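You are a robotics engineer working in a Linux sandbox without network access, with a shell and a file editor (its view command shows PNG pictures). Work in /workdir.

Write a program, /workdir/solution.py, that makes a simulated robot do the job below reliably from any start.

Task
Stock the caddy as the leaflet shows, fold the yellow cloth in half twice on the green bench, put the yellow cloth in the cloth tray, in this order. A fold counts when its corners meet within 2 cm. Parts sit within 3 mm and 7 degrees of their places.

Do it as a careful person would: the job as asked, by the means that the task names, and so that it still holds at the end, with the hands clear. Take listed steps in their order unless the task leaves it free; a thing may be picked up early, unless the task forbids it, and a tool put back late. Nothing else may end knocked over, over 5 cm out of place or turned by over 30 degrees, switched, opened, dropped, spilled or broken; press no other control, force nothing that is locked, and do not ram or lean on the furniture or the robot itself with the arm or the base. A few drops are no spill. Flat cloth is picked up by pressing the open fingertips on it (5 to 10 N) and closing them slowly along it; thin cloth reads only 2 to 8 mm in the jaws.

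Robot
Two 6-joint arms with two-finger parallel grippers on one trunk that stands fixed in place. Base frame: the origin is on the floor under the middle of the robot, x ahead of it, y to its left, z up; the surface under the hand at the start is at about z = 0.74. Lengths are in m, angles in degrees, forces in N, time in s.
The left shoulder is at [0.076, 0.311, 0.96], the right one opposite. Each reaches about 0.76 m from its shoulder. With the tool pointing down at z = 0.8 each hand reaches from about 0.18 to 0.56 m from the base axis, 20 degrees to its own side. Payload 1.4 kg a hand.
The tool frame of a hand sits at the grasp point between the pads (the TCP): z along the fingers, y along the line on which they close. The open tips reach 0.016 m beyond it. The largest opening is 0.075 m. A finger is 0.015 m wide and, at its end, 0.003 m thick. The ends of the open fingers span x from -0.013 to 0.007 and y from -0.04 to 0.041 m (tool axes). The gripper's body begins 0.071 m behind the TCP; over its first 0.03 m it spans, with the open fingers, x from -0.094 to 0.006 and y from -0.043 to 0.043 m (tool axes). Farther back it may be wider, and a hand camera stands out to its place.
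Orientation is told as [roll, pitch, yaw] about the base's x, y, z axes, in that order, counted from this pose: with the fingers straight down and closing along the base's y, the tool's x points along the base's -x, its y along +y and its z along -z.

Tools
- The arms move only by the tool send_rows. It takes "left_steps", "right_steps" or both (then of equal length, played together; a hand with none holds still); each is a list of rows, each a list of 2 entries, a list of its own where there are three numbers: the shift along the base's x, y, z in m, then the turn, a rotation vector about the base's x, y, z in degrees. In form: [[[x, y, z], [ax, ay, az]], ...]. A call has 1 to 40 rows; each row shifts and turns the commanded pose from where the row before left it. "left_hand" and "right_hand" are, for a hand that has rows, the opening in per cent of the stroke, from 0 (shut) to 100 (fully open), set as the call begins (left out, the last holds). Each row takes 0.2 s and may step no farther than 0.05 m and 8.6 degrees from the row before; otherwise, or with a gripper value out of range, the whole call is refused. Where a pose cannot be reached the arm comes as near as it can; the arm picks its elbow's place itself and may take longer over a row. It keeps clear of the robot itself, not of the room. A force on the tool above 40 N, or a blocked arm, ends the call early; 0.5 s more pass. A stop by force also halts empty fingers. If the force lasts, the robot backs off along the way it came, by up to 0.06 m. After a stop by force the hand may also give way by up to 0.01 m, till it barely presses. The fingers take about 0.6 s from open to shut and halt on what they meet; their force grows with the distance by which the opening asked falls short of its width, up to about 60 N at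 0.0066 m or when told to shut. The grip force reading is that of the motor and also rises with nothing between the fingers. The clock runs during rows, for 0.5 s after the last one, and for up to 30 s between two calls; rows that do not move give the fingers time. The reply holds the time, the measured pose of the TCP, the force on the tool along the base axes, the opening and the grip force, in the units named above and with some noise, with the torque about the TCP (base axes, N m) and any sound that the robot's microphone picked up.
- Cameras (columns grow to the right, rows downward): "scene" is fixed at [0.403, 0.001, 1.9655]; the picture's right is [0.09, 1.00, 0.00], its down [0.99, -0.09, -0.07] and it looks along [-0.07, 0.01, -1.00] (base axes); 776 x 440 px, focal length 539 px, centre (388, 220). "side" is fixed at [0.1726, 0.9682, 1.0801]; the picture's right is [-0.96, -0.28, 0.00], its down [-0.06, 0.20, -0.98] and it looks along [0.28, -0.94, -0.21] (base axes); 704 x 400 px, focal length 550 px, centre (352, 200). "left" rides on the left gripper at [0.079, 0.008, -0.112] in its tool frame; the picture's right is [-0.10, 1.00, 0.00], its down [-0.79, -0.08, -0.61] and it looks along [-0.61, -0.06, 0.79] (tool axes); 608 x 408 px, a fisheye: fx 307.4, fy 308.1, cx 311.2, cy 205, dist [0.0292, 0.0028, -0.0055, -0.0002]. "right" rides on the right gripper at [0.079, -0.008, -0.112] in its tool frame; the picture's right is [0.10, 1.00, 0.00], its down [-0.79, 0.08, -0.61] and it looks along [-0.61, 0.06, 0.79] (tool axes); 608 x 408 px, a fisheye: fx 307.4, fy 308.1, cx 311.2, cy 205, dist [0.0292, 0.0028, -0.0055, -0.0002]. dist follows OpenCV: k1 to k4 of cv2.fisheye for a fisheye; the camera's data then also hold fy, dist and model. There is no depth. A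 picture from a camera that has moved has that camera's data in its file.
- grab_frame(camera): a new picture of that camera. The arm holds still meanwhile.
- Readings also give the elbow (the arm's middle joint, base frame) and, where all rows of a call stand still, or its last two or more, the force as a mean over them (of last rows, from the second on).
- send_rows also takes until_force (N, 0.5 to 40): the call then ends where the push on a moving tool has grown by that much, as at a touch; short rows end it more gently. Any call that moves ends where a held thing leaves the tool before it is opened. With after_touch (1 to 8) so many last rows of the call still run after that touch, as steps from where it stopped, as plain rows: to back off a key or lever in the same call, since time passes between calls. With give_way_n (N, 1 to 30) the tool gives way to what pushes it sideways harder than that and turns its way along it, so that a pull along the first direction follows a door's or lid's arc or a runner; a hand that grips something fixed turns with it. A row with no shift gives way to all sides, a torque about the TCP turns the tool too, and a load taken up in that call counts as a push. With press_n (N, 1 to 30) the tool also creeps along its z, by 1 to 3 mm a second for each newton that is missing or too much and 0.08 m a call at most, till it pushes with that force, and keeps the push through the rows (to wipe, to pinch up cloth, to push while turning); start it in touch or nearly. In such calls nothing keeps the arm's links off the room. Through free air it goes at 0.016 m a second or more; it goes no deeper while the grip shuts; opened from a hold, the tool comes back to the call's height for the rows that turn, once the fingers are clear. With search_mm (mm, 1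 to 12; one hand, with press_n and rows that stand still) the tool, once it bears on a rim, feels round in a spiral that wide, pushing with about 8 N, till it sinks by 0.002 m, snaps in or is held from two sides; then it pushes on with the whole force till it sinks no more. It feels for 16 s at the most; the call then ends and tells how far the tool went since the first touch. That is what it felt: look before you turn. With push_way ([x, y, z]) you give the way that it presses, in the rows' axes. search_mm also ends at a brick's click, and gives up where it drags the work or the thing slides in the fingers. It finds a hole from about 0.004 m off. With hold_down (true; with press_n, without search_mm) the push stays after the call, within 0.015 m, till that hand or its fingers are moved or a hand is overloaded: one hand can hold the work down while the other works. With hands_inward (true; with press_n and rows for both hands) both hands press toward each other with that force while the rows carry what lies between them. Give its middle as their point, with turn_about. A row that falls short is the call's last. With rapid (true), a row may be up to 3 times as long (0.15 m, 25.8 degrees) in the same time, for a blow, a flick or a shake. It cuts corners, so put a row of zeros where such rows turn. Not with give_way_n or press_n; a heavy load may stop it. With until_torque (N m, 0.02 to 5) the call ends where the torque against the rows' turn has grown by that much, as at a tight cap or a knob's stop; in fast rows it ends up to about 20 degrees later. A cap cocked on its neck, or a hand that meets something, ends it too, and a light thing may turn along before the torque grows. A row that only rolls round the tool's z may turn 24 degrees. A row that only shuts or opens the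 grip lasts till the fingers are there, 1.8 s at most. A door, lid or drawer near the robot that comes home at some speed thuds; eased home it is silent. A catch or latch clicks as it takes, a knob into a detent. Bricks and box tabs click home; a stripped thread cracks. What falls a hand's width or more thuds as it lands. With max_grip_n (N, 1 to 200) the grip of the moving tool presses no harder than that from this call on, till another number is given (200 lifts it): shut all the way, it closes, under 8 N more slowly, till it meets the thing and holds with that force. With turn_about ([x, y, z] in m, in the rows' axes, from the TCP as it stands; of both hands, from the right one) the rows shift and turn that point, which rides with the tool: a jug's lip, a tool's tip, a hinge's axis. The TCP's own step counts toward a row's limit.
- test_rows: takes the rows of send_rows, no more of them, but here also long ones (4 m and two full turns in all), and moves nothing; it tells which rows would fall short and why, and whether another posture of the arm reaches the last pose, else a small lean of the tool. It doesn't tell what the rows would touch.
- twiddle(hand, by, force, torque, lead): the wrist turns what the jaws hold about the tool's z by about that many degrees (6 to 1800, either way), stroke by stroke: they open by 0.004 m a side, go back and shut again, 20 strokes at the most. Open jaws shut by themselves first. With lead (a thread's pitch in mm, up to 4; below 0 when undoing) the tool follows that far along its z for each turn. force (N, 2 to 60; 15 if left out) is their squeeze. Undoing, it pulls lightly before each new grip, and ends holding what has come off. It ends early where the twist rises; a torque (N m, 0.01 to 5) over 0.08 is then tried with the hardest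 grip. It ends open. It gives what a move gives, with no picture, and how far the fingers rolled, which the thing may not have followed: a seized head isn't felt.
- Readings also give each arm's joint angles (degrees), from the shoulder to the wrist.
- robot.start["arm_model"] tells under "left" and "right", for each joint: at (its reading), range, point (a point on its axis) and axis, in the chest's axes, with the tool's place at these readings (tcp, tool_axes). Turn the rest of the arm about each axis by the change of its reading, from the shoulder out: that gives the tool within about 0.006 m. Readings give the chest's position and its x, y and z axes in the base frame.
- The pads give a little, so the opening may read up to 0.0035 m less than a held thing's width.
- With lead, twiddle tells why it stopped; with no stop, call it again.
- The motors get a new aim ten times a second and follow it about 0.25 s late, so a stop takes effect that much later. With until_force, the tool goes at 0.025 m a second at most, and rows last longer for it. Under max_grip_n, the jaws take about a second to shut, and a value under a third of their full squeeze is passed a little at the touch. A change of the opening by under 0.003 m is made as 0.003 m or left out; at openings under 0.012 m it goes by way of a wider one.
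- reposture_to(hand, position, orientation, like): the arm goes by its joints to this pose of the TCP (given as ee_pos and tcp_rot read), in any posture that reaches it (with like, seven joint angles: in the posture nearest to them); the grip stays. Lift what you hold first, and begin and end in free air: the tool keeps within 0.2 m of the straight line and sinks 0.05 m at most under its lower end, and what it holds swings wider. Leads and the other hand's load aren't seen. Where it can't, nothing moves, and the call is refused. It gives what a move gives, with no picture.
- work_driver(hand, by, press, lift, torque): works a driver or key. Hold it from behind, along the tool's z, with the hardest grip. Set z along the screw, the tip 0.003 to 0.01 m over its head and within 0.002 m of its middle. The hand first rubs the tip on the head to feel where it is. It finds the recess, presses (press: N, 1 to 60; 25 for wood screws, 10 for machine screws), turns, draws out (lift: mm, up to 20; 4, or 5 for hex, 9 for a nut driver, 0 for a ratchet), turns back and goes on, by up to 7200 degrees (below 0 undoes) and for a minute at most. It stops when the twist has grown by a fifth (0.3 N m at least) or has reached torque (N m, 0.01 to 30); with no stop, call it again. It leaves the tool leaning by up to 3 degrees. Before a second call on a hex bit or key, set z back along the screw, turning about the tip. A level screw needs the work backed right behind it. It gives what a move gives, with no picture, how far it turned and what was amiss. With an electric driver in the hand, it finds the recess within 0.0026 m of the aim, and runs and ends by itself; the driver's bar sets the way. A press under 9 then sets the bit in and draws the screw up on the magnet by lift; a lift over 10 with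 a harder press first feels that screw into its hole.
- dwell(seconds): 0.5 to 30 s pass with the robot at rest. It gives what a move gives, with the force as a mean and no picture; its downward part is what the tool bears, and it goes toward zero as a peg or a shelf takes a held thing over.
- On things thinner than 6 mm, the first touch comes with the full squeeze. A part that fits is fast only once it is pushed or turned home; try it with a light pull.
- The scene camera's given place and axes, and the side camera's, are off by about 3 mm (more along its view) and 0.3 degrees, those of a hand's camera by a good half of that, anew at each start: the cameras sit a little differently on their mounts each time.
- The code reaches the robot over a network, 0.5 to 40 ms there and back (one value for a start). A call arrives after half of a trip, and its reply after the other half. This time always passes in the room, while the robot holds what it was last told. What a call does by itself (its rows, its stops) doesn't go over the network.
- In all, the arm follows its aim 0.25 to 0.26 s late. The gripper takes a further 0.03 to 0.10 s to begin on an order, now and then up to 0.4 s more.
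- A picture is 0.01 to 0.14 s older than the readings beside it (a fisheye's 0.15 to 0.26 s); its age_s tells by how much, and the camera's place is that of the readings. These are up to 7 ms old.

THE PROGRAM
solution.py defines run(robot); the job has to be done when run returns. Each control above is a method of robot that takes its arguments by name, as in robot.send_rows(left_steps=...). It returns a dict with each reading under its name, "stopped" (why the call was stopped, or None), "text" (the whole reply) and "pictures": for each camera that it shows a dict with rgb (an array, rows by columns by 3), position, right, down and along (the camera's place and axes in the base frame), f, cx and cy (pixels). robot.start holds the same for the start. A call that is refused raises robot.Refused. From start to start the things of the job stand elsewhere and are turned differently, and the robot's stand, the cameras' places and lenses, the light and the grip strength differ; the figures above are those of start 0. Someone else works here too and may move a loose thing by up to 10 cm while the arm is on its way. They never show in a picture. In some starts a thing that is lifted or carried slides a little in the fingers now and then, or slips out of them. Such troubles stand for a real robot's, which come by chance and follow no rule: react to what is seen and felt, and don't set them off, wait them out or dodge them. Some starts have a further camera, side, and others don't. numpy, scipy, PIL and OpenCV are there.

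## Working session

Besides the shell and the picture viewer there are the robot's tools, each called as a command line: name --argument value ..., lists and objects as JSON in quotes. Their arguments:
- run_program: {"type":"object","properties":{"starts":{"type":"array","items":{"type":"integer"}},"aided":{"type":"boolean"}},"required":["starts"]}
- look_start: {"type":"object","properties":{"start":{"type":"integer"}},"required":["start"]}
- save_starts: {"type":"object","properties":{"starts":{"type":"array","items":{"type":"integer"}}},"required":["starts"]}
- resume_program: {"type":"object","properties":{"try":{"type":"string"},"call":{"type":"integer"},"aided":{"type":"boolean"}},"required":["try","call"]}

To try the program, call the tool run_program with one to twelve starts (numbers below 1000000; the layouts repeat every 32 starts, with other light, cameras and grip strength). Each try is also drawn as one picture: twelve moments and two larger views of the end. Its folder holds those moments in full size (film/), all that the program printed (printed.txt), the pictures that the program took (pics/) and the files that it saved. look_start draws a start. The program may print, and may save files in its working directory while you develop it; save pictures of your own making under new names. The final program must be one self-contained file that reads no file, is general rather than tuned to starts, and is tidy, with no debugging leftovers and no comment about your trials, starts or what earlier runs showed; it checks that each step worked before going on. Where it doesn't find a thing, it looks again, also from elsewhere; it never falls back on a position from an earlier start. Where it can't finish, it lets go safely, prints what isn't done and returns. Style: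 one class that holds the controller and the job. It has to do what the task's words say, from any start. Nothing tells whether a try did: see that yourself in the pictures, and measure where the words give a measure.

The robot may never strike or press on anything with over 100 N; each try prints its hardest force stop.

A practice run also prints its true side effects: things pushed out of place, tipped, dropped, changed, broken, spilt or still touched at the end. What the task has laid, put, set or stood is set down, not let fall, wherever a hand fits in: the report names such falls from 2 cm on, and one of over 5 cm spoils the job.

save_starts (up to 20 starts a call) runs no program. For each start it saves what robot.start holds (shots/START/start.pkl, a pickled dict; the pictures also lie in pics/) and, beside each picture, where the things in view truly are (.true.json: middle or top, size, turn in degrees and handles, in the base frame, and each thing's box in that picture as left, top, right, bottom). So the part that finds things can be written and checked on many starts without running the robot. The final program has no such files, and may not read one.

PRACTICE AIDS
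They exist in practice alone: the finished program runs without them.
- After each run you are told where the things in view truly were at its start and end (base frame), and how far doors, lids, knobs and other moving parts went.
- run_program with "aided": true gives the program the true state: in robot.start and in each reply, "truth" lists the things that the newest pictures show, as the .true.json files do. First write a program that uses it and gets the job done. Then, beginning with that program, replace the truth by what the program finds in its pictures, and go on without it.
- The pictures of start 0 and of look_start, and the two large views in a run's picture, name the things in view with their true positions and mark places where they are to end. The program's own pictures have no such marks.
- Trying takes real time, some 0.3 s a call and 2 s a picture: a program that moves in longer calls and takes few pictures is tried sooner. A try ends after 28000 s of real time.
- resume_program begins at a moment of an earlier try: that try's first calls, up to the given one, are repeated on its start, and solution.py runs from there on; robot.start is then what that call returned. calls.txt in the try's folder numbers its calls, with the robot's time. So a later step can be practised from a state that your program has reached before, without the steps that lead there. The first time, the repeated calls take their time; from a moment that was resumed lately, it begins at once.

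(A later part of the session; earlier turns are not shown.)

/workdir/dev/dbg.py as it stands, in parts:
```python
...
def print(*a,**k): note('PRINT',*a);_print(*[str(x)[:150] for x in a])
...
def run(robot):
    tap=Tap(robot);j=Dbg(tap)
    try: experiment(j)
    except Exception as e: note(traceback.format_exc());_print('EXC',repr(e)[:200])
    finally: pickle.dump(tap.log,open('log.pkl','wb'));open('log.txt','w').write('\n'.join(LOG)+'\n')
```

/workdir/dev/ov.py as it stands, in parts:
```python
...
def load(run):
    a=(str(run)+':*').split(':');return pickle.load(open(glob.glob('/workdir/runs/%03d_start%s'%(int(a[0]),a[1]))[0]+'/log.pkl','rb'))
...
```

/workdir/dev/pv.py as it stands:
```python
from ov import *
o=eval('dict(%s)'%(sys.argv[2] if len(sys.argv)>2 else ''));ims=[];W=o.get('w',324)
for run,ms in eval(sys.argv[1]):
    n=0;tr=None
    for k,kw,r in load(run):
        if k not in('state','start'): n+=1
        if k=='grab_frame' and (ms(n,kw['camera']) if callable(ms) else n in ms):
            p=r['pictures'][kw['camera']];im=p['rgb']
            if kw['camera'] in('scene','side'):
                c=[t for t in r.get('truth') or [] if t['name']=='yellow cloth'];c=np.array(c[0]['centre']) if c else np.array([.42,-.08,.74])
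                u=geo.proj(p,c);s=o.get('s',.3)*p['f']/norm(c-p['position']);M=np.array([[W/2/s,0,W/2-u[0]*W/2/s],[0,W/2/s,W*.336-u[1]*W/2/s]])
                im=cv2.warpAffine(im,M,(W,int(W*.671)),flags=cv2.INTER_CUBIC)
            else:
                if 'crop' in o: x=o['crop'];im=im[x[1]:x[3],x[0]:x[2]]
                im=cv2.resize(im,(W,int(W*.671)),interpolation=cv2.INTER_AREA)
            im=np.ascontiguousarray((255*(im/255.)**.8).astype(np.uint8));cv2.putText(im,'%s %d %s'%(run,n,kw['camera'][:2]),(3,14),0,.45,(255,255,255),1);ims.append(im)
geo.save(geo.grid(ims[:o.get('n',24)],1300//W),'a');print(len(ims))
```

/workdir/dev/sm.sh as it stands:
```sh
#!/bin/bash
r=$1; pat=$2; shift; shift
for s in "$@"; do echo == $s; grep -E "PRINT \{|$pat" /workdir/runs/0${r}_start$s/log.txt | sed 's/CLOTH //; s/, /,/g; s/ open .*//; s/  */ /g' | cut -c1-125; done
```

View /workdir/v/a.png

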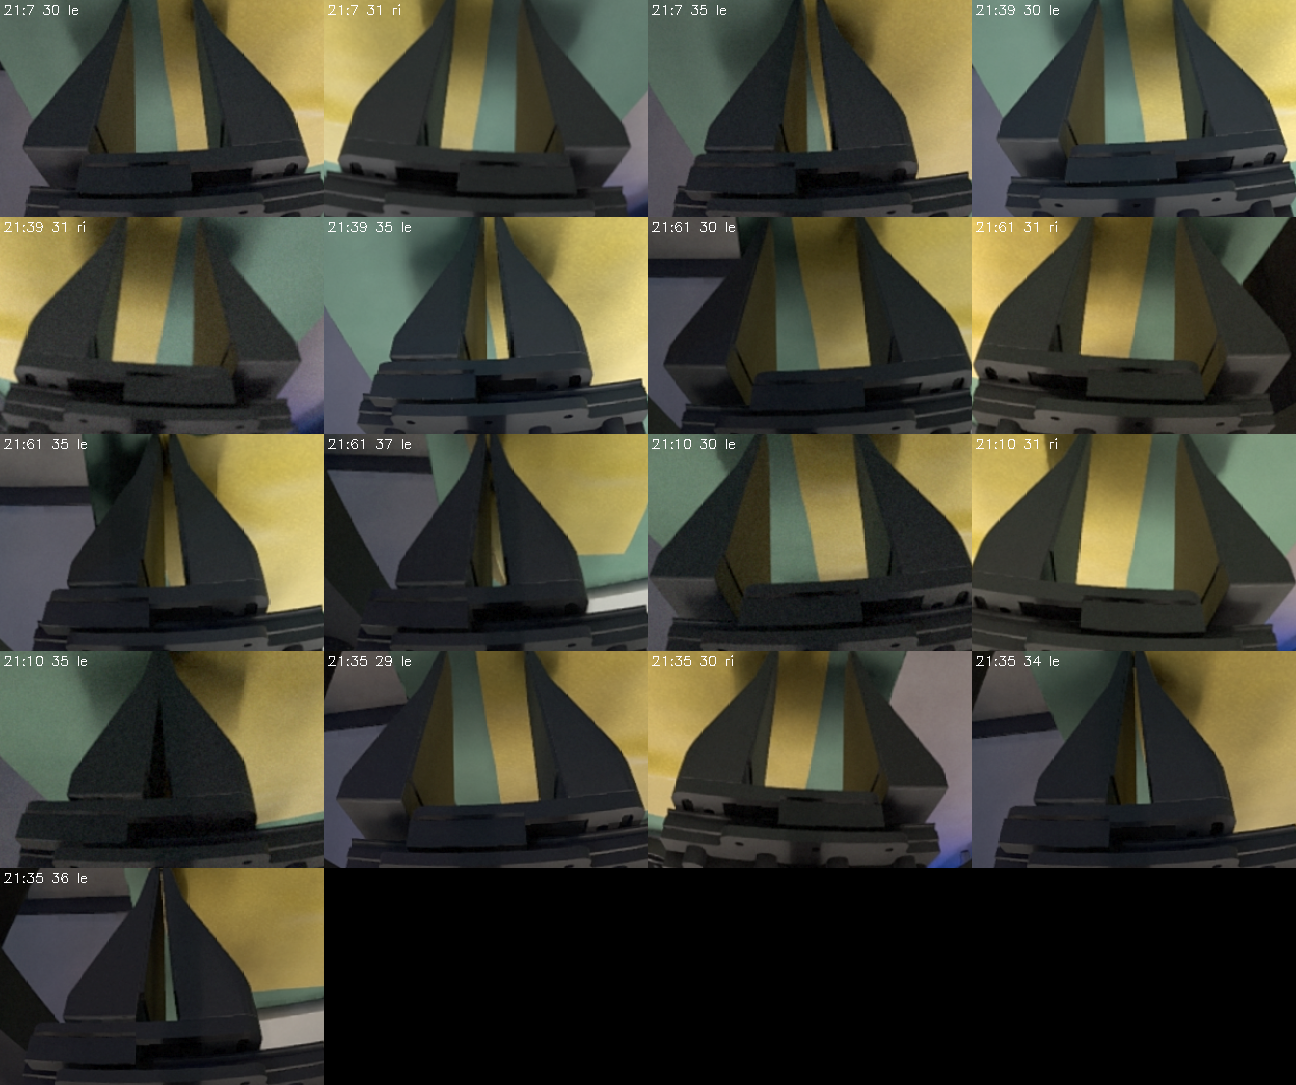

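```bash
cd /workdir/dev; python pv.py "[('21:61',lambda n,c:n>=44 and n not in(59,61,62,64,71,73,84,86,87,89))]" "w=324,s=.2"; ./sm.sh 20 "PINCH|FOLD|TRAY" 7 39 29 61 3 35 26 58 10 42 19 51 | grep -v "^\[.*FOLD\|^\[.*TRAY" | cut -c1-150
```

```text
21
== 7
PRINT {}
[30 60] PINCH left soft 19.8 firm 2.3 [-0.2 0.8 9.8] right soft 2.8 firm 1.8 [ 0.6 -0.6 13.3]
PRINT FOLD1 [-15,-6] [-55,33]
[57 105] PINCH right soft 12.4 firm 9.0 [-3.7 -5.3 9.3]
PRINT FOLD2 [[-10,-46],[-36,-31],[21,-68],[26,144]] 212
[81 139] PINCH right soft 20.0 firm 3.0 [-3.3 -1.1 9.9]
PRINT TRAY [[0,-68],[-28,-31],[19,-67],[10,165]] 234
== 39
PRINT {'roll': (0,20,0)}
[30 61] PINCH left soft 2.6 firm 2.1 [-1. -1.1 12.8] right soft 2.6 firm 2.1 [-2.3 -0.5 12.1]
PRINT FOLD1 [-10,-10] [-9,7]
[56 106] PINCH right soft 2.6 firm 2.1 [-1. 3.8 9.1]
PRINT FOLD2 [[-16,-36],[-6,-57],[0,-65],[21,157]] 223
[80 141] PINCH right soft 7.3 firm 7.3 [-1.6 0.2 8.6]
PRINT TRAY [[-19,-94],[10,-108],[56,64],[-47,139]] 254
== 29
PRINT {'roll': (30,45,0),'low': (0.014,0.018,0.012)}
[30 62] PINCH left soft 2.8 firm 2.2 [-1.6 1.5 11.4] right soft 2.4 firm 1.8 [-2.3 0.4 9.8]
PRINT FOLD1 [-7,-7] [-13,0]
[57 107] PINCH right soft 8.8 firm 5.2 [-4.2 -4.9 7.7]
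PRINT FOLD2 [[-2,-2],[0,-2],[10,0],[-6,4]] 28
[81 141] PINCH right soft 4.4 firm 3.6 [-1.8 -1.2 7.8]
PRINT TRAY [[10,-54],[-39,-18],[16,116],[14,-44]] 169
== 61
PRINT {'p': (0.025,0.03,0.03)}
[30 60] PINCH left soft 16.2 firm 5.8 [-1.4 2.3 13.9] right soft 13.7 firm 8.3 [-2.7 -1.4 17.3]
== 3
PRINT {'rel': (0.05,0.05,0.03),'low': (0.012,0.02,0.012),'sweep': ((0.03,0.02),(0.03,0.02),(0,0.01))}
[29 58] PINCH left soft 2.7 firm 2.3 [-0.9 0.6 10.1] right soft 2.5 firm 1.9 [ 0.5 -0.7 10.8]
PRINT FOLD1 [-11,-1] [-3,10]
[56 104] PINCH left soft 3.2 firm 3.2 [-3.3 2.8 8.6]
PRINT FOLD2 [[0,27],[2,-18],[-7,-30],[6,21]] 70
== 35
PRINT {'rel': (0.015,0.02,0.03),'sweep': ((0.06,0.005),(0.06,0.005),(0,0.01))}
[29 58] PINCH left soft 19.1 firm 1.7 [-2.2 0.5 8.5] right soft 2.6 firm 2.6 [-2.1 -2.4 17.3]
== 26
PRINT {'off': (0,0.075,0.03),'p': (0.04,0.05,0.05)}
[31 66] PINCH left soft 3.0 firm 2.3 [-0.4 0. 14.5] right soft 5.0 firm 2.3 [-2.8 -0.2 11.4]
PRINT FOLD1 [-27,-2] [-26,2]
[57 111] PINCH right soft 10.2 firm 4.0 [-0.4 0.1 9.2]
PRINT FOLD2 [[-10,-3],[-12,-8],[-4,-14],[24,25]] 51
[81 145] PINCH right soft 3.0 firm 2.0 [-2.4 -1. 9.2]
PRINT TRAY [[36,-74],[-56,74],[-58,68],[78,-66]] 193
== 58
PRINT {'off': (0,0.045,0.06)}
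[31 66] PINCH left soft 2.6 firm 2.6 [-1.3 0.5 12.5] right soft 2.6 firm 1.7 [-0.6 -0.2 6.3]
PRINT FOLD1 [-12,-8] [-9,0]
[57 109] PINCH right soft 6.8 firm 4.3 [-1.8 -1. 8.3]
PRINT FOLD2 [[0,1],[-2,-7],[4,-7],[-1,12]] 30
[81 141] PINCH right soft 22.6 firm 6.0 [-0.3 -1.2 10. ]
PRINT TRAY [[-14,-84],[-11,-88],[21,92],[4,80]] 184
== 10
PRINT {'roll': (0,35,0),'sweep': ((0.035,0.012),(0.05,0.012),(0,0.01))}
[30 68] PINCH left soft 2.4 firm 2.4 [-0.4 1.6 8.8] right soft 2.4 firm 1.8 [-0.5 -1.1 6.8]
PRINT FOLD1 [-13,1] [-2,4]
[56 112] PINCH right soft 9.5 firm 3.5 [-5.8 -4.3 8.3]
PRINT FOLD2 [[4,2],[-6,-4],[-6,-8],[8,10]] 30
[80 146] PINCH right soft 4.2 firm 3.5 [-3.3 -1. 8.5]
PRINT TRAY [[21,-45],[17,-49],[-69,131],[32,-38]] 200
== 42
PRINT {'roll': (-10,35,0),'sweep': ((0.04,0.008),(0.07,0.02),(0.03,0.01))}
[30 65] PINCH left soft 2.5 firm 2.5 [ 0. 1.3 10.6] right soft 2.9 firm 2.2 [-0.9 -0.8 13.9]
PRINT FOLD1 [-16,-1] [-18,0]
[56 111] PINCH right soft 3.6 firm 2.9 [-3.3 -3. 9.9]
PRINT FOLD2 [[-12,2],[6,-6],[15,-11],[-8,15]] 40
[80 147] PINCH right soft 8.3 firm 4.6 [-1.8 0.6 9.4]
PRINT TRAY [[-16,-6],[-7,-6],[35,8],[-11,4]] 53
== 19
PRINT {'roll': (0,25,0),'rel': (0.075,0.06,0.05),'sweep': ((0,0.01),(0.03,0.02),(0,0.01))}
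[29 65] PINCH left soft 2.6 firm 2.6 [-2.7 1.7 8.7] right soft 1.9 firm 1.9 [-0.4 -0.7 8.6]
PRINT FOLD1 [-2,-16] [-16,1]
== 51
PRINT {'roll': (0,35,0),'p': (0.03,0.035,0.035)}
[30 67] PINCH left soft 15.8 firm 1.7 [-0.4 1.1 8.1] right soft 2.1 firm 2.1 [-1.3 -0.5 7.9]
PRINT FOLD1 [-8,-15] [-23,6]
```

View /workdir/v/a.png

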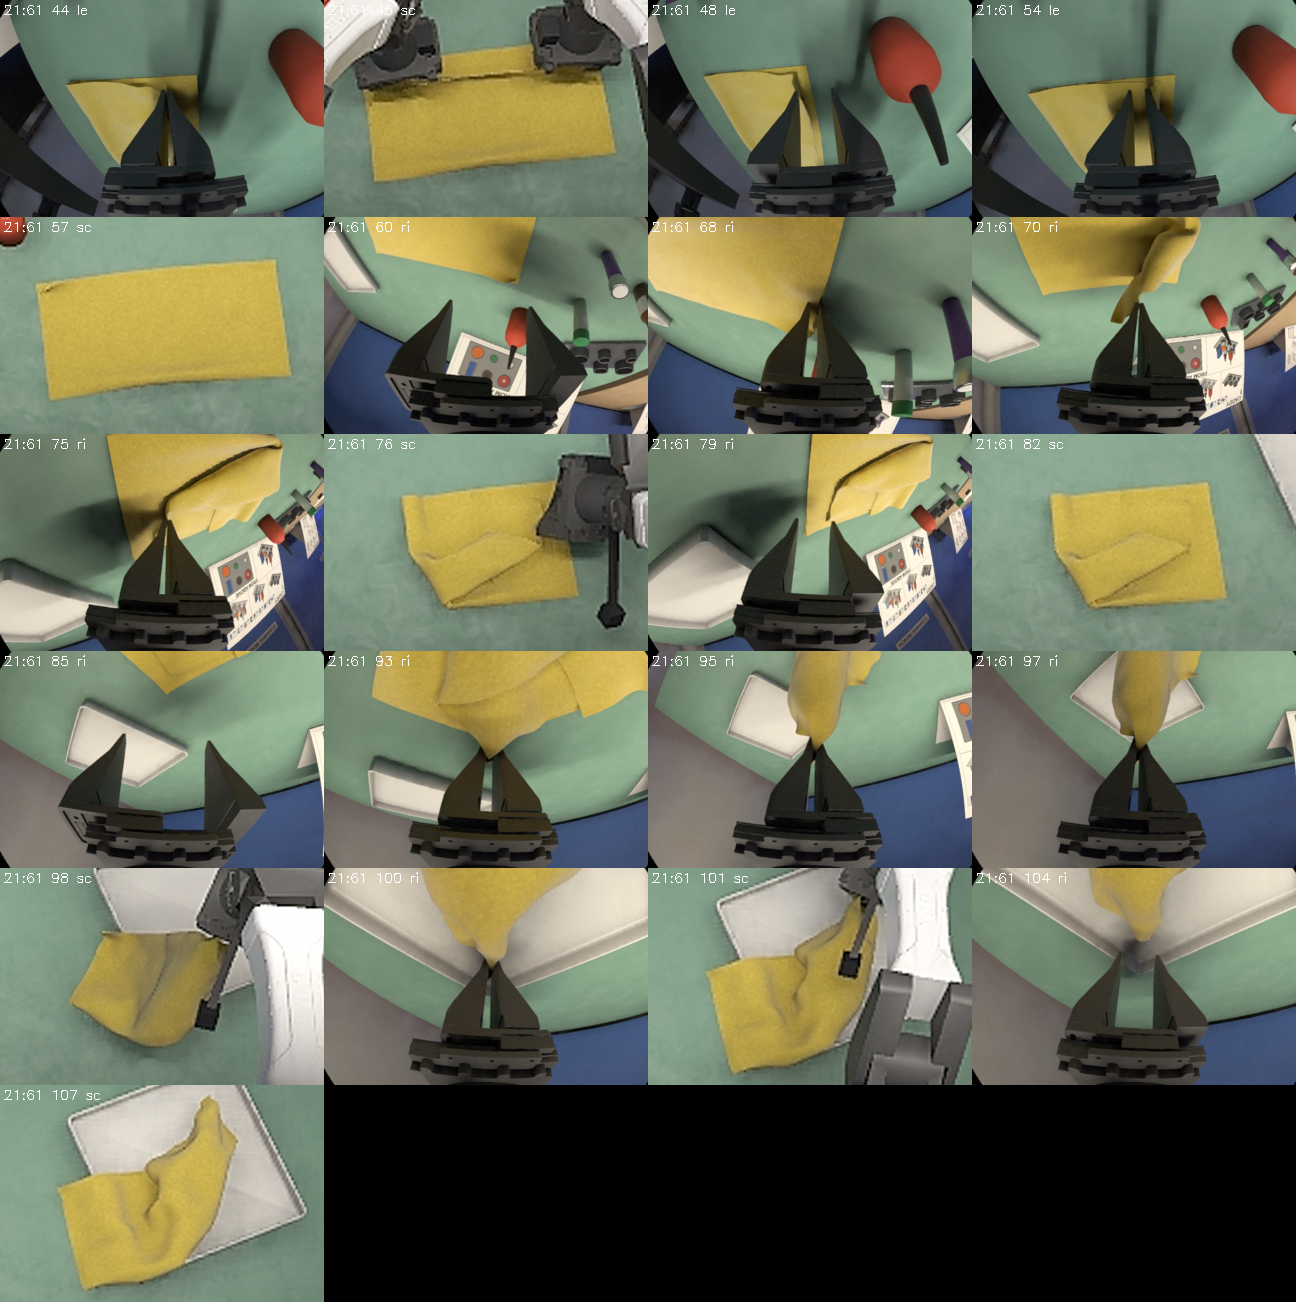

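```bash
cd /workdir/dev; for s in 0 4 8 14 29 30; do echo == $s; grep -E "PRINT|PINCH|CLOTH" ../runs/017_start$s/log.txt | sed 's/CLOTH //; s/, /,/g; s/ open .*//; s/  */ /g' | cut -c1-130 | head -22; done | head -90; python - <<'E'
import pickle
L=pickle.load(open('/workdir/runs/021_start61/log.pkl','rb'))
print([t for t in L[0][2]['truth'] if 'cloth' in t['name']])
E
```

```text
== 0
[4 8] start [[257,2,741],[287,-293,741],[579,-248,741],[553,18,741]] top 0.765
PRINT {'at': 'free','r': 0.04,'close': 0}
[20 44] survey [[257,2,741],[287,-293,741],[579,-248,741],[553,18,741]] top 0.765
[31 63] PINCH left [156.5 151.5] [13.9 13.1] soft 6.0 firm 2.2 [-1.1 0.4 12. ]
[32 63] PINCH right [152.3 139.4] [ 6. 19.2] soft 12.0 firm 3.1 [-1.4 -0.8 11.9]
[33 63] pinched [[274,4,741],[309,-293,741],[568,-264,741],[533,30,741]] top 0.761
[44 78] PINCH left [154.3 149.6] [21.7 20.6] soft 2.9 firm 2.9 [-0.4 -0.3 12.2]
[45 78] PINCH right [146.6 146.5] [31.1 15.4] soft 7.7 firm 2.4 [-0.5 0.7 10. ]
[46 78] pinched [[281,7,741],[311,-291,741],[550,-272,741],[528,26,741]] top 0.765
[57 94] PINCH left [154.5 144.8] [20.2 22. ] soft 6.0 firm 2.4 [ 0.4 0.8 13.6]
[58 94] PINCH right [142.4 136.8] [31.6 18.4] soft 2.6 firm 2.6 [-0.4 -1. 10.7]
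[59 94] pinched [[286,6,741],[315,-292,741],[535,-279,741],[532,20,741]] top 0.767
[64 100] lifted [[396,13,784],[419,-284,789],[432,-291,793],[403,1,772]] top 0.926
[70 109] laid [[374,59,742],[400,-239,741],[426,-248,741],[368,45,741]] top 0.767
PRINT way -1
[75 122] survey [[374,60,742],[396,-237,741],[422,-247,741],[368,46,741]] top 0.762
PRINT survey [6,14] [-26,10]
[83 144] survey [[265,-12,742],[456,-237,741],[479,-232,741],[269,-26,741]] top 0.757
PRINT survey [-4,14] [-23,-5]
[91 162] survey [[237,-91,742],[527,-164,741],[543,-146,741],[248,-100,741]] top 0.756
PRINT survey [-11,9] [-16,-18]
== 4
[4 6] start [[243,95,741],[319,-191,741],[600,-101,741],[533,156,741]] top 0.766
PRINT {'at': 'closed','r': 0.04,'close': 0}
[19 37] survey [[243,95,741],[319,-191,741],[600,-101,741],[533,156,741]] top 0.766
[27 57] survey [[227,110,741],[288,-182,741],[572,-108,741],[522,153,741]] top 0.765
== 8
[4 7] start [[248,16,741],[247,-280,741],[542,-266,741],[544,1,741]] top 0.765
PRINT {'at': 'fold2','r': 0.02,'close': 0}
[20 42] survey [[248,16,741],[247,-280,741],[542,-266,741],[544,1,741]] top 0.765
[32 64] PINCH left [154.8 156.2] [14.9 12.7] soft 2.7 firm 2.2 [-0.8 1.8 12.9]
[33 64] PINCH right [154.3 141.5] [17.4 9.5] soft 2.9 firm 2.2 [-1.5 -0.5 9.7]
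[34 64] pinched [[260,15,741],[264,-284,741],[523,-282,741],[522,16,741]] top 0.761
[45 79] PINCH left [156. 150.2] [21.2 24. ] soft 14.8 firm 2.2 [-1.3 -1. 11.7]
[46 79] PINCH right [156.8 137.3] [24.7 18.8] soft 4.0 firm 2.3 [-1.1 0.6 10.7]
[47 79] pinched [[268,16,741],[271,-283,741],[516,-282,741],[515,17,741]] top 0.76
[52 84] lifted [[378,6,779],[375,-286,791],[393,-288,782],[381,8,773]] top 0.923
[58 94] laid [[359,48,743],[369,-251,743],[373,-250,741],[359,49,741]] top 0.765
PRINT way -1
[62 106] survey [[357,46,743],[370,-251,743],[373,-250,741],[357,47,741]] top 0.751
PRINT survey [0,-1] [-3,-1]
[70 126] survey [[247,-60,743],[460,-228,743],[461,-227,741],[246,-60,741]] top 0.768
PRINT survey [1,0] [-1,-1]
[78 144] survey [[218,-74,743],[489,-188,743],[489,-186,741],[217,-73,741]] top 0.75
PRINT survey [1,-1] [0,-2]
[90 168] PINCH left [154.1 150.8] [22.6 19.4] soft 9.4 firm 3.1 [ 0.9 -0.6 12.4]
[91 168] PINCH right [147.7 142.1] [18.5 16.6] soft 5.2 firm 3.4 [-1.5 -0.7 10.1]
[92 168] pinched [[249,-92,743],[481,-175,743],[481,-174,741],[235,-76,741]] top 0.762
[97 173] lifted [[333,-134,804],[365,-138,779],[357,-134,773],[347,-119,774]] top 0.925
== 14
[4 8] start [[257,55,741],[256,-241,741],[551,-227,741],[553,40,741]] top 0.765
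PRINT {'at': 'free','r': 0.05,'close': 0,'tilt': 40}
[20 45] survey [[257,55,741],[256,-241,741],[551,-227,741],[553,40,741]] top 0.765
[32 67] PINCH left [153.4 150.4] [14.4 13.5] soft 2.5 firm 2.5 [-2.7 2.9 9.6]
[33 67] PINCH right [157.1 144.2] [ 9.5 18.3] soft 2.8 firm 2.8 [-2.5 -0.4 11.4]
[34 67] pinched [[273,56,741],[276,-243,741],[536,-243,741],[533,55,741]] top 0.761
[39 72] lifted [[397,42,771],[371,-250,791],[389,-236,761],[401,54,770]] top 0.922
[45 82] laid [[362,92,743],[366,-205,741],[345,-188,741],[370,107,741]] top 0.761
PRINT way -1
[49 94] survey [[362,92,743],[366,-205,741],[344,-187,741],[370,107,741]] top 0.755
PRINT survey [-8,-15] [22,-18]
[57 116] survey [[290,-80,743],[588,-85,741],[570,-107,741],[274,-70,741]] top 0.755
PRINT survey [16,-10] [18,22]
== 29
[4 8] start [[256,60,741],[303,-232,741],[592,-171,741],[551,93,741]] top 0.765
PRINT {'at': 'fold1','r': 0.02,'close': 0,'tilt': 30}
[19 39] survey [[256,60,741],[303,-232,741],[592,-171,741],[551,93,741]] top 0.765
[31 61] PINCH left [157.3 144.3] [16.7 10.6] soft 2.8 firm 2.8 [-0.6 0. 10.2]
[32 61] PINCH right [160.5 153.1] [18.1 11.8] soft 9.6 firm 2.4 [-3.3 -0.6 13.3]
[33 61] pinched [[270,65,741],[316,-231,741],[573,-191,741],[528,104,741]] top 0.764
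[38 67] lifted [[395,84,772],[440,-208,766],[449,-204,767],[400,82,773]] top 0.92
[44 76] laid [[334,78,741],[372,-219,742],[379,-217,741],[343,80,741]] top 0.764
PRINT way -1
[49 90] survey [[334,78,741],[363,-216,742],[370,-213,741],[343,81,741]] top 0.754
PRINT survey [-9,-3] [-7,-3]
[57 112] survey [[261,32,741],[403,-229,742],[408,-225,741],[268,37,741]] top 0.754
PRINT survey [-7,-5] [-5,-4]
[65 130] survey [[249,20,741],[407,-232,742],[412,-228,741],[256,25,741]] top 0.754
PRINT survey [-7,-5] [-5,-4]
[73 149] survey [[221,-47,741],[486,-186,742],[488,-180,741],[224,-39,741]] top 0.754
PRINT survey [-3,-8] [-2,-6]
== 30
[4 7] start [[261,47,741],[305,-246,741],[595,-187,741],[556,77,741]] top 0.765
PRINT {'at': 'closed','r': 0.06,'close': 0,'tilt': 38}
[20 42] survey [[261,47,741],[305,-246,741],[595,-187,741],[556,77,741]] top 0.765
[32 64] PINCH left [154.5 143.4] [15.7 11.3] soft 3.0 firm 2.2 [-1.5 1.6 9.9]
[33 64] PINCH right [152.8 139.5] [ 7.5 20. ] soft 2.6 firm 1.9 [-2.2 -0.3 9.5]
[34 64] pinched [[274,47,741],[332,-246,741],[587,-199,741],[529,93,741]] top 0.762
[39 70] lifted [[398,57,776],[432,-234,788],[444,-216,759],[399,62,775]] top 0.922
[{'name': 'yellow cloth', 'centre': [0.425, -0.063, 0.742], 'corners': [[0.256, 0.06, 0.741], [0.303, -0.232, 0.741], [0.592, -0.171, 0.741], [0.551, 0.093, 0.741]], 'top_z': 0.765, 'own_corners': [[0.256, 0.06, 0.741], [0.303, -0.232, 0.741], [0.592, -0.171, 0.741], [0.551, 0.093, 0.741]], 'lies_open': 0.95}, {'name': 'cloth tray', 'top': [0.536, -0.376, 0.744], 'size': [0.208, 0.208], 'yaw': 111.0}, {'name': 'cloth tray', 'centre': [0.536, -0.376, 0.751], 'size': [0.22, 0.22, 0.022], 'yaw': -69.0, 'tilt': 0, 'foot_top_z': [0.74, 0.762]}]
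```

```bash
cd /workdir/dev; python pv.py "[('21:61',[35,37,44,48]),('21:35',[34,36,43,47]),('21:61',[68,70,93,95])]" "w=324,crop=(235,100,385,200)"
```

```text
12
```

View /workdir/v/a.png

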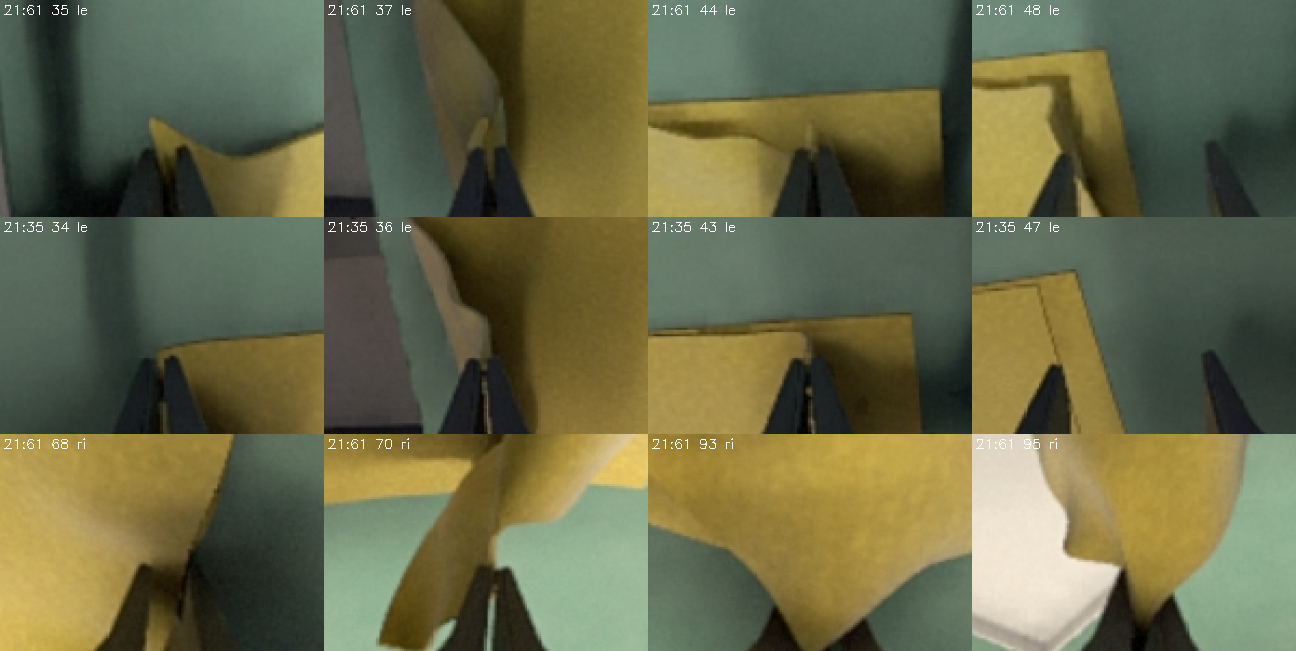

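```bash
cd /workdir/dev; for s in 39 29 3 26 58 10 42 19 51; do grep -E "CLOTH (pinched|laid|swept|FOLD1|open)" ../runs/020_start$s/log.txt | head -4 | sed 's/CLOTH //; s/, /,/g; s/ open .*//; s/  */ /g' | cut -c1-100 | sed "s/^/$s /"; done; python - <<'E'
import re,subprocess
L=[]
for s in (39,29,3,58,10,42):
    t=open(f'/workdir/runs/020_start{s}/log.txt').read()
    n=[int(re.search(r'\[(\d+) \d+\] CLOTH '+k,t).group(1)) for k in ('pinched','lifted','laid','swept')]
    n[2]-=1
    L.append((f'20:{s}',n))
subprocess.run(['python','pv.py',repr(L),'w=324,crop=(215,80,395,200)'])
E
```

```text
39 [31 61] pinched [[350,158,748],[368,-121,754],[633,-113,741],[613,179,741]] top 0.76
39 [41 72] laid [[405,139,752],[423,-142,756],[458,-153,741],[446,145,741]] top 0.762
39 [43 74] opened [[396,135,754],[414,-140,758],[448,-155,741],[447,143,741]] top 0.763
39 [45 76] swept [[444,134,743],[450,-135,757],[474,-151,741],[454,144,741]] top 0.757
29 [31 62] pinched [[274,60,741],[322,-225,742],[583,-186,741],[538,104,741]] top 0.754
29 [41 73] laid [[400,72,754],[405,-218,753],[440,-220,741],[432,78,741]] top 0.766
29 [43 75] opened [[407,64,769],[421,-215,762],[441,-220,741],[432,77,741]] top 0.769
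29 [45 78] swept [[425,70,758],[428,-220,751],[441,-220,741],[432,77,741]] top 0.758
3 [30 58] pinched [[346,180,740],[339,-108,745],[608,-113,741],[615,172,741]] top 0.757
3 [40 69] laid [[441,175,745],[461,-109,756],[497,-122,741],[478,176,741]] top 0.764
3 [42 70] opened [[469,175,760],[486,-108,766],[496,-122,741],[485,176,741]] top 0.766
3 [44 72] swept [[474,175,757],[494,-112,754],[497,-122,741],[485,176,741]] top 0.757
26 [32 66] pinched [[335,47,743],[386,-238,743],[645,-195,741],[594,98,741]] top 0.757
26 [42 78] laid [[410,85,748],[423,-210,746],[461,-211,741],[452,87,741]] top 0.761
26 [44 79] opened [[417,83,762],[417,-205,756],[470,-211,741],[453,87,741]] top 0.762
26 [46 81] swept [[426,85,758],[445,-208,756],[471,-210,741],[453,87,741]] top 0.758
58 [32 66] pinched [[336,47,741],[386,-236,747],[649,-193,741],[600,94,741]] top 0.755
58 [42 77] laid [[415,83,752],[425,-209,755],[460,-210,741],[448,87,741]] top 0.766
58 [44 78] opened [[418,74,765],[440,-206,764],[460,-211,741],[448,86,741]] top 0.765
58 [46 80] swept [[436,78,758],[451,-211,749],[460,-211,741],[448,86,741]] top 0.758
10 [31 68] pinched [[474,65,751],[469,-221,745],[733,-234,741],[737,64,741]] top 0.755
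10 [41 80] laid [[507,78,755],[486,-212,755],[520,-218,741],[537,80,741]] top 0.761
10 [43 82] opened [[512,79,756],[497,-199,769],[520,-218,741],[537,80,741]] top 0.769
10 [45 83] swept [[525,77,754],[517,-214,749],[520,-218,741],[538,80,741]] top 0.757
42 [31 65] pinched [[476,64,741],[468,-222,742],[735,-230,741],[741,62,741]] top 0.756
42 [41 78] laid [[500,90,745],[500,-205,746],[545,-205,741],[541,91,741]] top 0.76
42 [43 80] opened [[513,91,758],[512,-204,759],[538,-206,741],[537,92,741]] top 0.759
42 [45 81] swept [[529,91,751],[533,-203,754],[547,-203,741],[538,92,741]] top 0.755
19 [30 65] pinched [[437,144,748],[486,-135,744],[741,-103,741],[699,192,741]] top 0.754
19 [40 77] laid [[494,136,760],[503,-147,754],[538,-149,741],[543,148,741]] top 0.765
19 [42 79] opened [[531,128,767],[521,-149,757],[537,-150,741],[542,148,741]] top 0.767
19 [44 80] swept [[528,129,768],[521,-149,757],[537,-150,741],[542,148,741]] top 0.768
51 [31 67] pinched [[434,148,751],[486,-135,747],[744,-108,741],[710,188,741]] top 0.755
51 [41 79] laid [[519,121,762],[499,-168,761],[535,-171,741],[556,123,741]] top 0.763
51 [43 80] opened [[533,113,767],[512,-166,759],[534,-172,741],[555,124,741]] top 0.767
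51 [45 82] swept [[548,110,750],[511,-166,759],[534,-172,741],[555,124,741]] top 0.759
24
```

View /workdir/v/a.png

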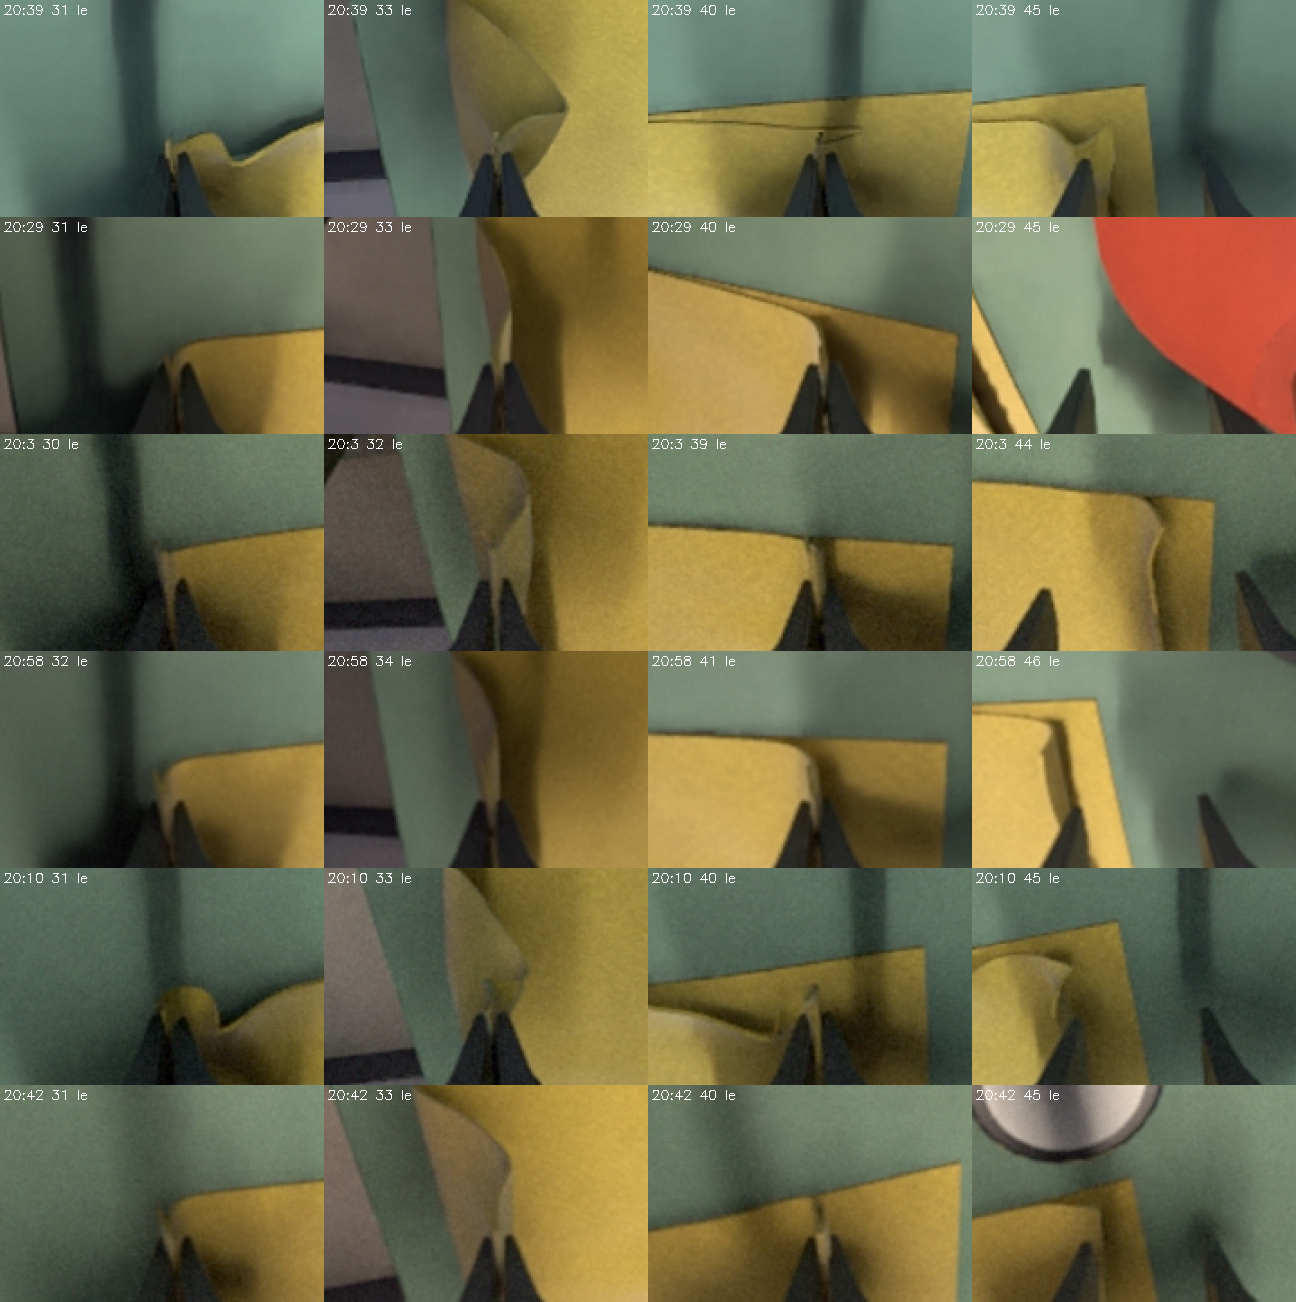

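```bash
cd /workdir/dev; for s in 29 58 10 42 26; do grep -E "CLOTH (pinched|lifted|laid|swept|FOLD|open)" ../runs/020_start$s/log.txt | sed -n 6,12p | sed 's/CLOTH //; s/, /,/g; s/ open .*//; s/  */ /g' | cut -c1-100 | sed "s/^/$s /"; done; grep -n "P = " -A3 ../runs/020_start29/*.py 2>/dev/null | head; ls ../runs/020_start29 | head -20; python - <<'E'
import re,subprocess
L=[]
for s in (29,58,10,42):
    t=open(f'/workdir/runs/020_start{s}/log.txt').read()
    n=[int(re.findall(r'\[(\d+) \d+\] CLOTH '+k,t)[1]) for k in ('lifted','laid','swept')]
    n[1]-=1
    n.append(int(re.search(r'\[(\d+) \d+\] CLOTH FOLD2',t).group(1)))
    L.append((f'20:{s}',n))
subprocess.run(['python','pv.py',repr(L),'w=324,crop=(130,0,490,242),s=.14'])
E
```

```text
29 [49 90] FOLD1 [[425,70,758],[428,-220,751],[441,-220,741],[432,77,741]] top 0.758
29 [58 107] pinched [[426,77,757],[428,-207,751],[441,-208,741],[421,80,748]] top 0.757
29 [60 113] lifted [[432,-84,849],[428,-207,751],[441,-207,741],[427,-77,845]] top 0.851
29 [66 117] laid [[431,-174,773],[431,-207,748],[442,-207,741],[425,-165,772]] top 0.78
29 [68 119] opened [[430,-204,764],[431,-207,748],[442,-207,741],[427,-201,767]] top 0.769
29 [70 121] swept [[430,-208,755],[432,-208,748],[442,-207,741],[426,-203,764]] top 0.767
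29 [73 126] FOLD2 [[430,-208,755],[432,-208,748],[442,-207,741],[426,-203,764]] top 0.767
58 [49 91] FOLD1 [[436,78,758],[451,-211,749],[460,-211,741],[448,86,741]] top 0.758
58 [58 109] pinched [[447,72,757],[452,-196,748],[461,-197,741],[445,77,745]] top 0.761
58 [60 115] lifted [[450,-85,850],[452,-195,748],[461,-196,741],[449,-76,841]] top 0.85
58 [66 119] laid [[454,-163,770],[453,-198,746],[461,-199,741],[453,-152,763]] top 0.77
58 [68 120] opened [[454,-176,768],[454,-200,745],[461,-200,741],[453,-168,771]] top 0.771
58 [70 122] swept [[454,-208,752],[452,-216,743],[458,-216,741],[453,-197,764]] top 0.773
58 [73 127] FOLD2 [[454,-208,752],[452,-216,743],[458,-216,741],[453,-197,764]] top 0.774
10 [48 93] FOLD1 [[525,82,755],[520,-211,749],[522,-215,741],[538,81,741]] top 0.757
10 [57 112] pinched [[527,90,767],[520,-199,749],[522,-204,741],[532,93,741]] top 0.767
10 [59 118] lifted [[515,-75,859],[520,-199,749],[522,-204,741],[510,-55,831]] top 0.86
10 [65 122] laid [[523,-165,786],[519,-204,748],[521,-209,741],[523,-139,775]] top 0.786
10 [67 124] opened [[531,-185,774],[520,-205,746],[521,-209,741],[532,-183,773]] top 0.774
10 [69 126] swept [[528,-211,763],[518,-218,743],[518,-221,741],[532,-204,761]] top 0.763
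10 [72 131] FOLD2 [[528,-211,763],[518,-218,743],[518,-221,741],[532,-204,761]] top 0.763
42 [48 91] FOLD1 [[522,91,757],[529,-203,757],[547,-203,741],[538,92,741]] top 0.757
42 [57 111] pinched [[529,83,764],[530,-190,757],[547,-193,741],[530,83,760]] top 0.77
42 [59 117] lifted [[512,-89,847],[531,-191,756],[546,-194,741],[512,-87,844]] top 0.856
42 [65 121] laid [[522,-172,773],[532,-206,755],[545,-210,741],[522,-168,769]] top 0.778
42 [67 123] opened [[523,-183,769],[537,-207,751],[546,-211,741],[520,-178,770]] top 0.774
42 [69 125] swept [[518,-212,752],[536,-220,751],[545,-225,741],[522,-199,760]] top 0.774
42 [72 130] FOLD2 [[518,-212,752],[536,-220,751],[545,-225,741],[522,-199,760]] top 0.774
26 [49 92] FOLD1 [[426,85,758],[445,-208,756],[471,-210,741],[453,87,741]] top 0.758
26 [58 111] pinched [[404,79,756],[443,-192,756],[468,-197,741],[435,92,743]] top 0.762
26 [60 116] lifted [[410,-73,854],[447,-189,756],[467,-194,741],[449,-66,843]] top 0.856
26 [66 121] laid [[441,-145,780],[450,-197,755],[465,-204,741],[477,-132,777]] top 0.78
26 [68 122] opened [[457,-184,766],[453,-196,752],[465,-204,741],[490,-162,762]] top 0.774
26 [70 124] swept [[459,-193,748],[457,-198,744],[465,-204,741],[493,-165,757]] top 0.774
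26 [73 129] FOLD2 [[459,-193,748],[457,-198,744],[465,-204,741],[493,-165,757]] top 0.774
21:UP = np.array([0.0, 0.0, 1.0])
22-HANDS = ("left", "right")
23-
24-
--
102:WRIST_TO_TCP = np.array([0.044, 0.0, 0.1663])
103-FINGERS_DOWN = np.diag([-1.0, 1.0, -1.0])
104-JOINT_LOW = np.array([-140, -80, -66, -84, -84, -114]) * DEG
105-JOINT_HIGH = np.array([140, 114, 82, 84, 84, 114]) * DEG
--
calls.txt
film
film.png
log.pkl
log.txt
pics
printed.txt
solution.py
16
```

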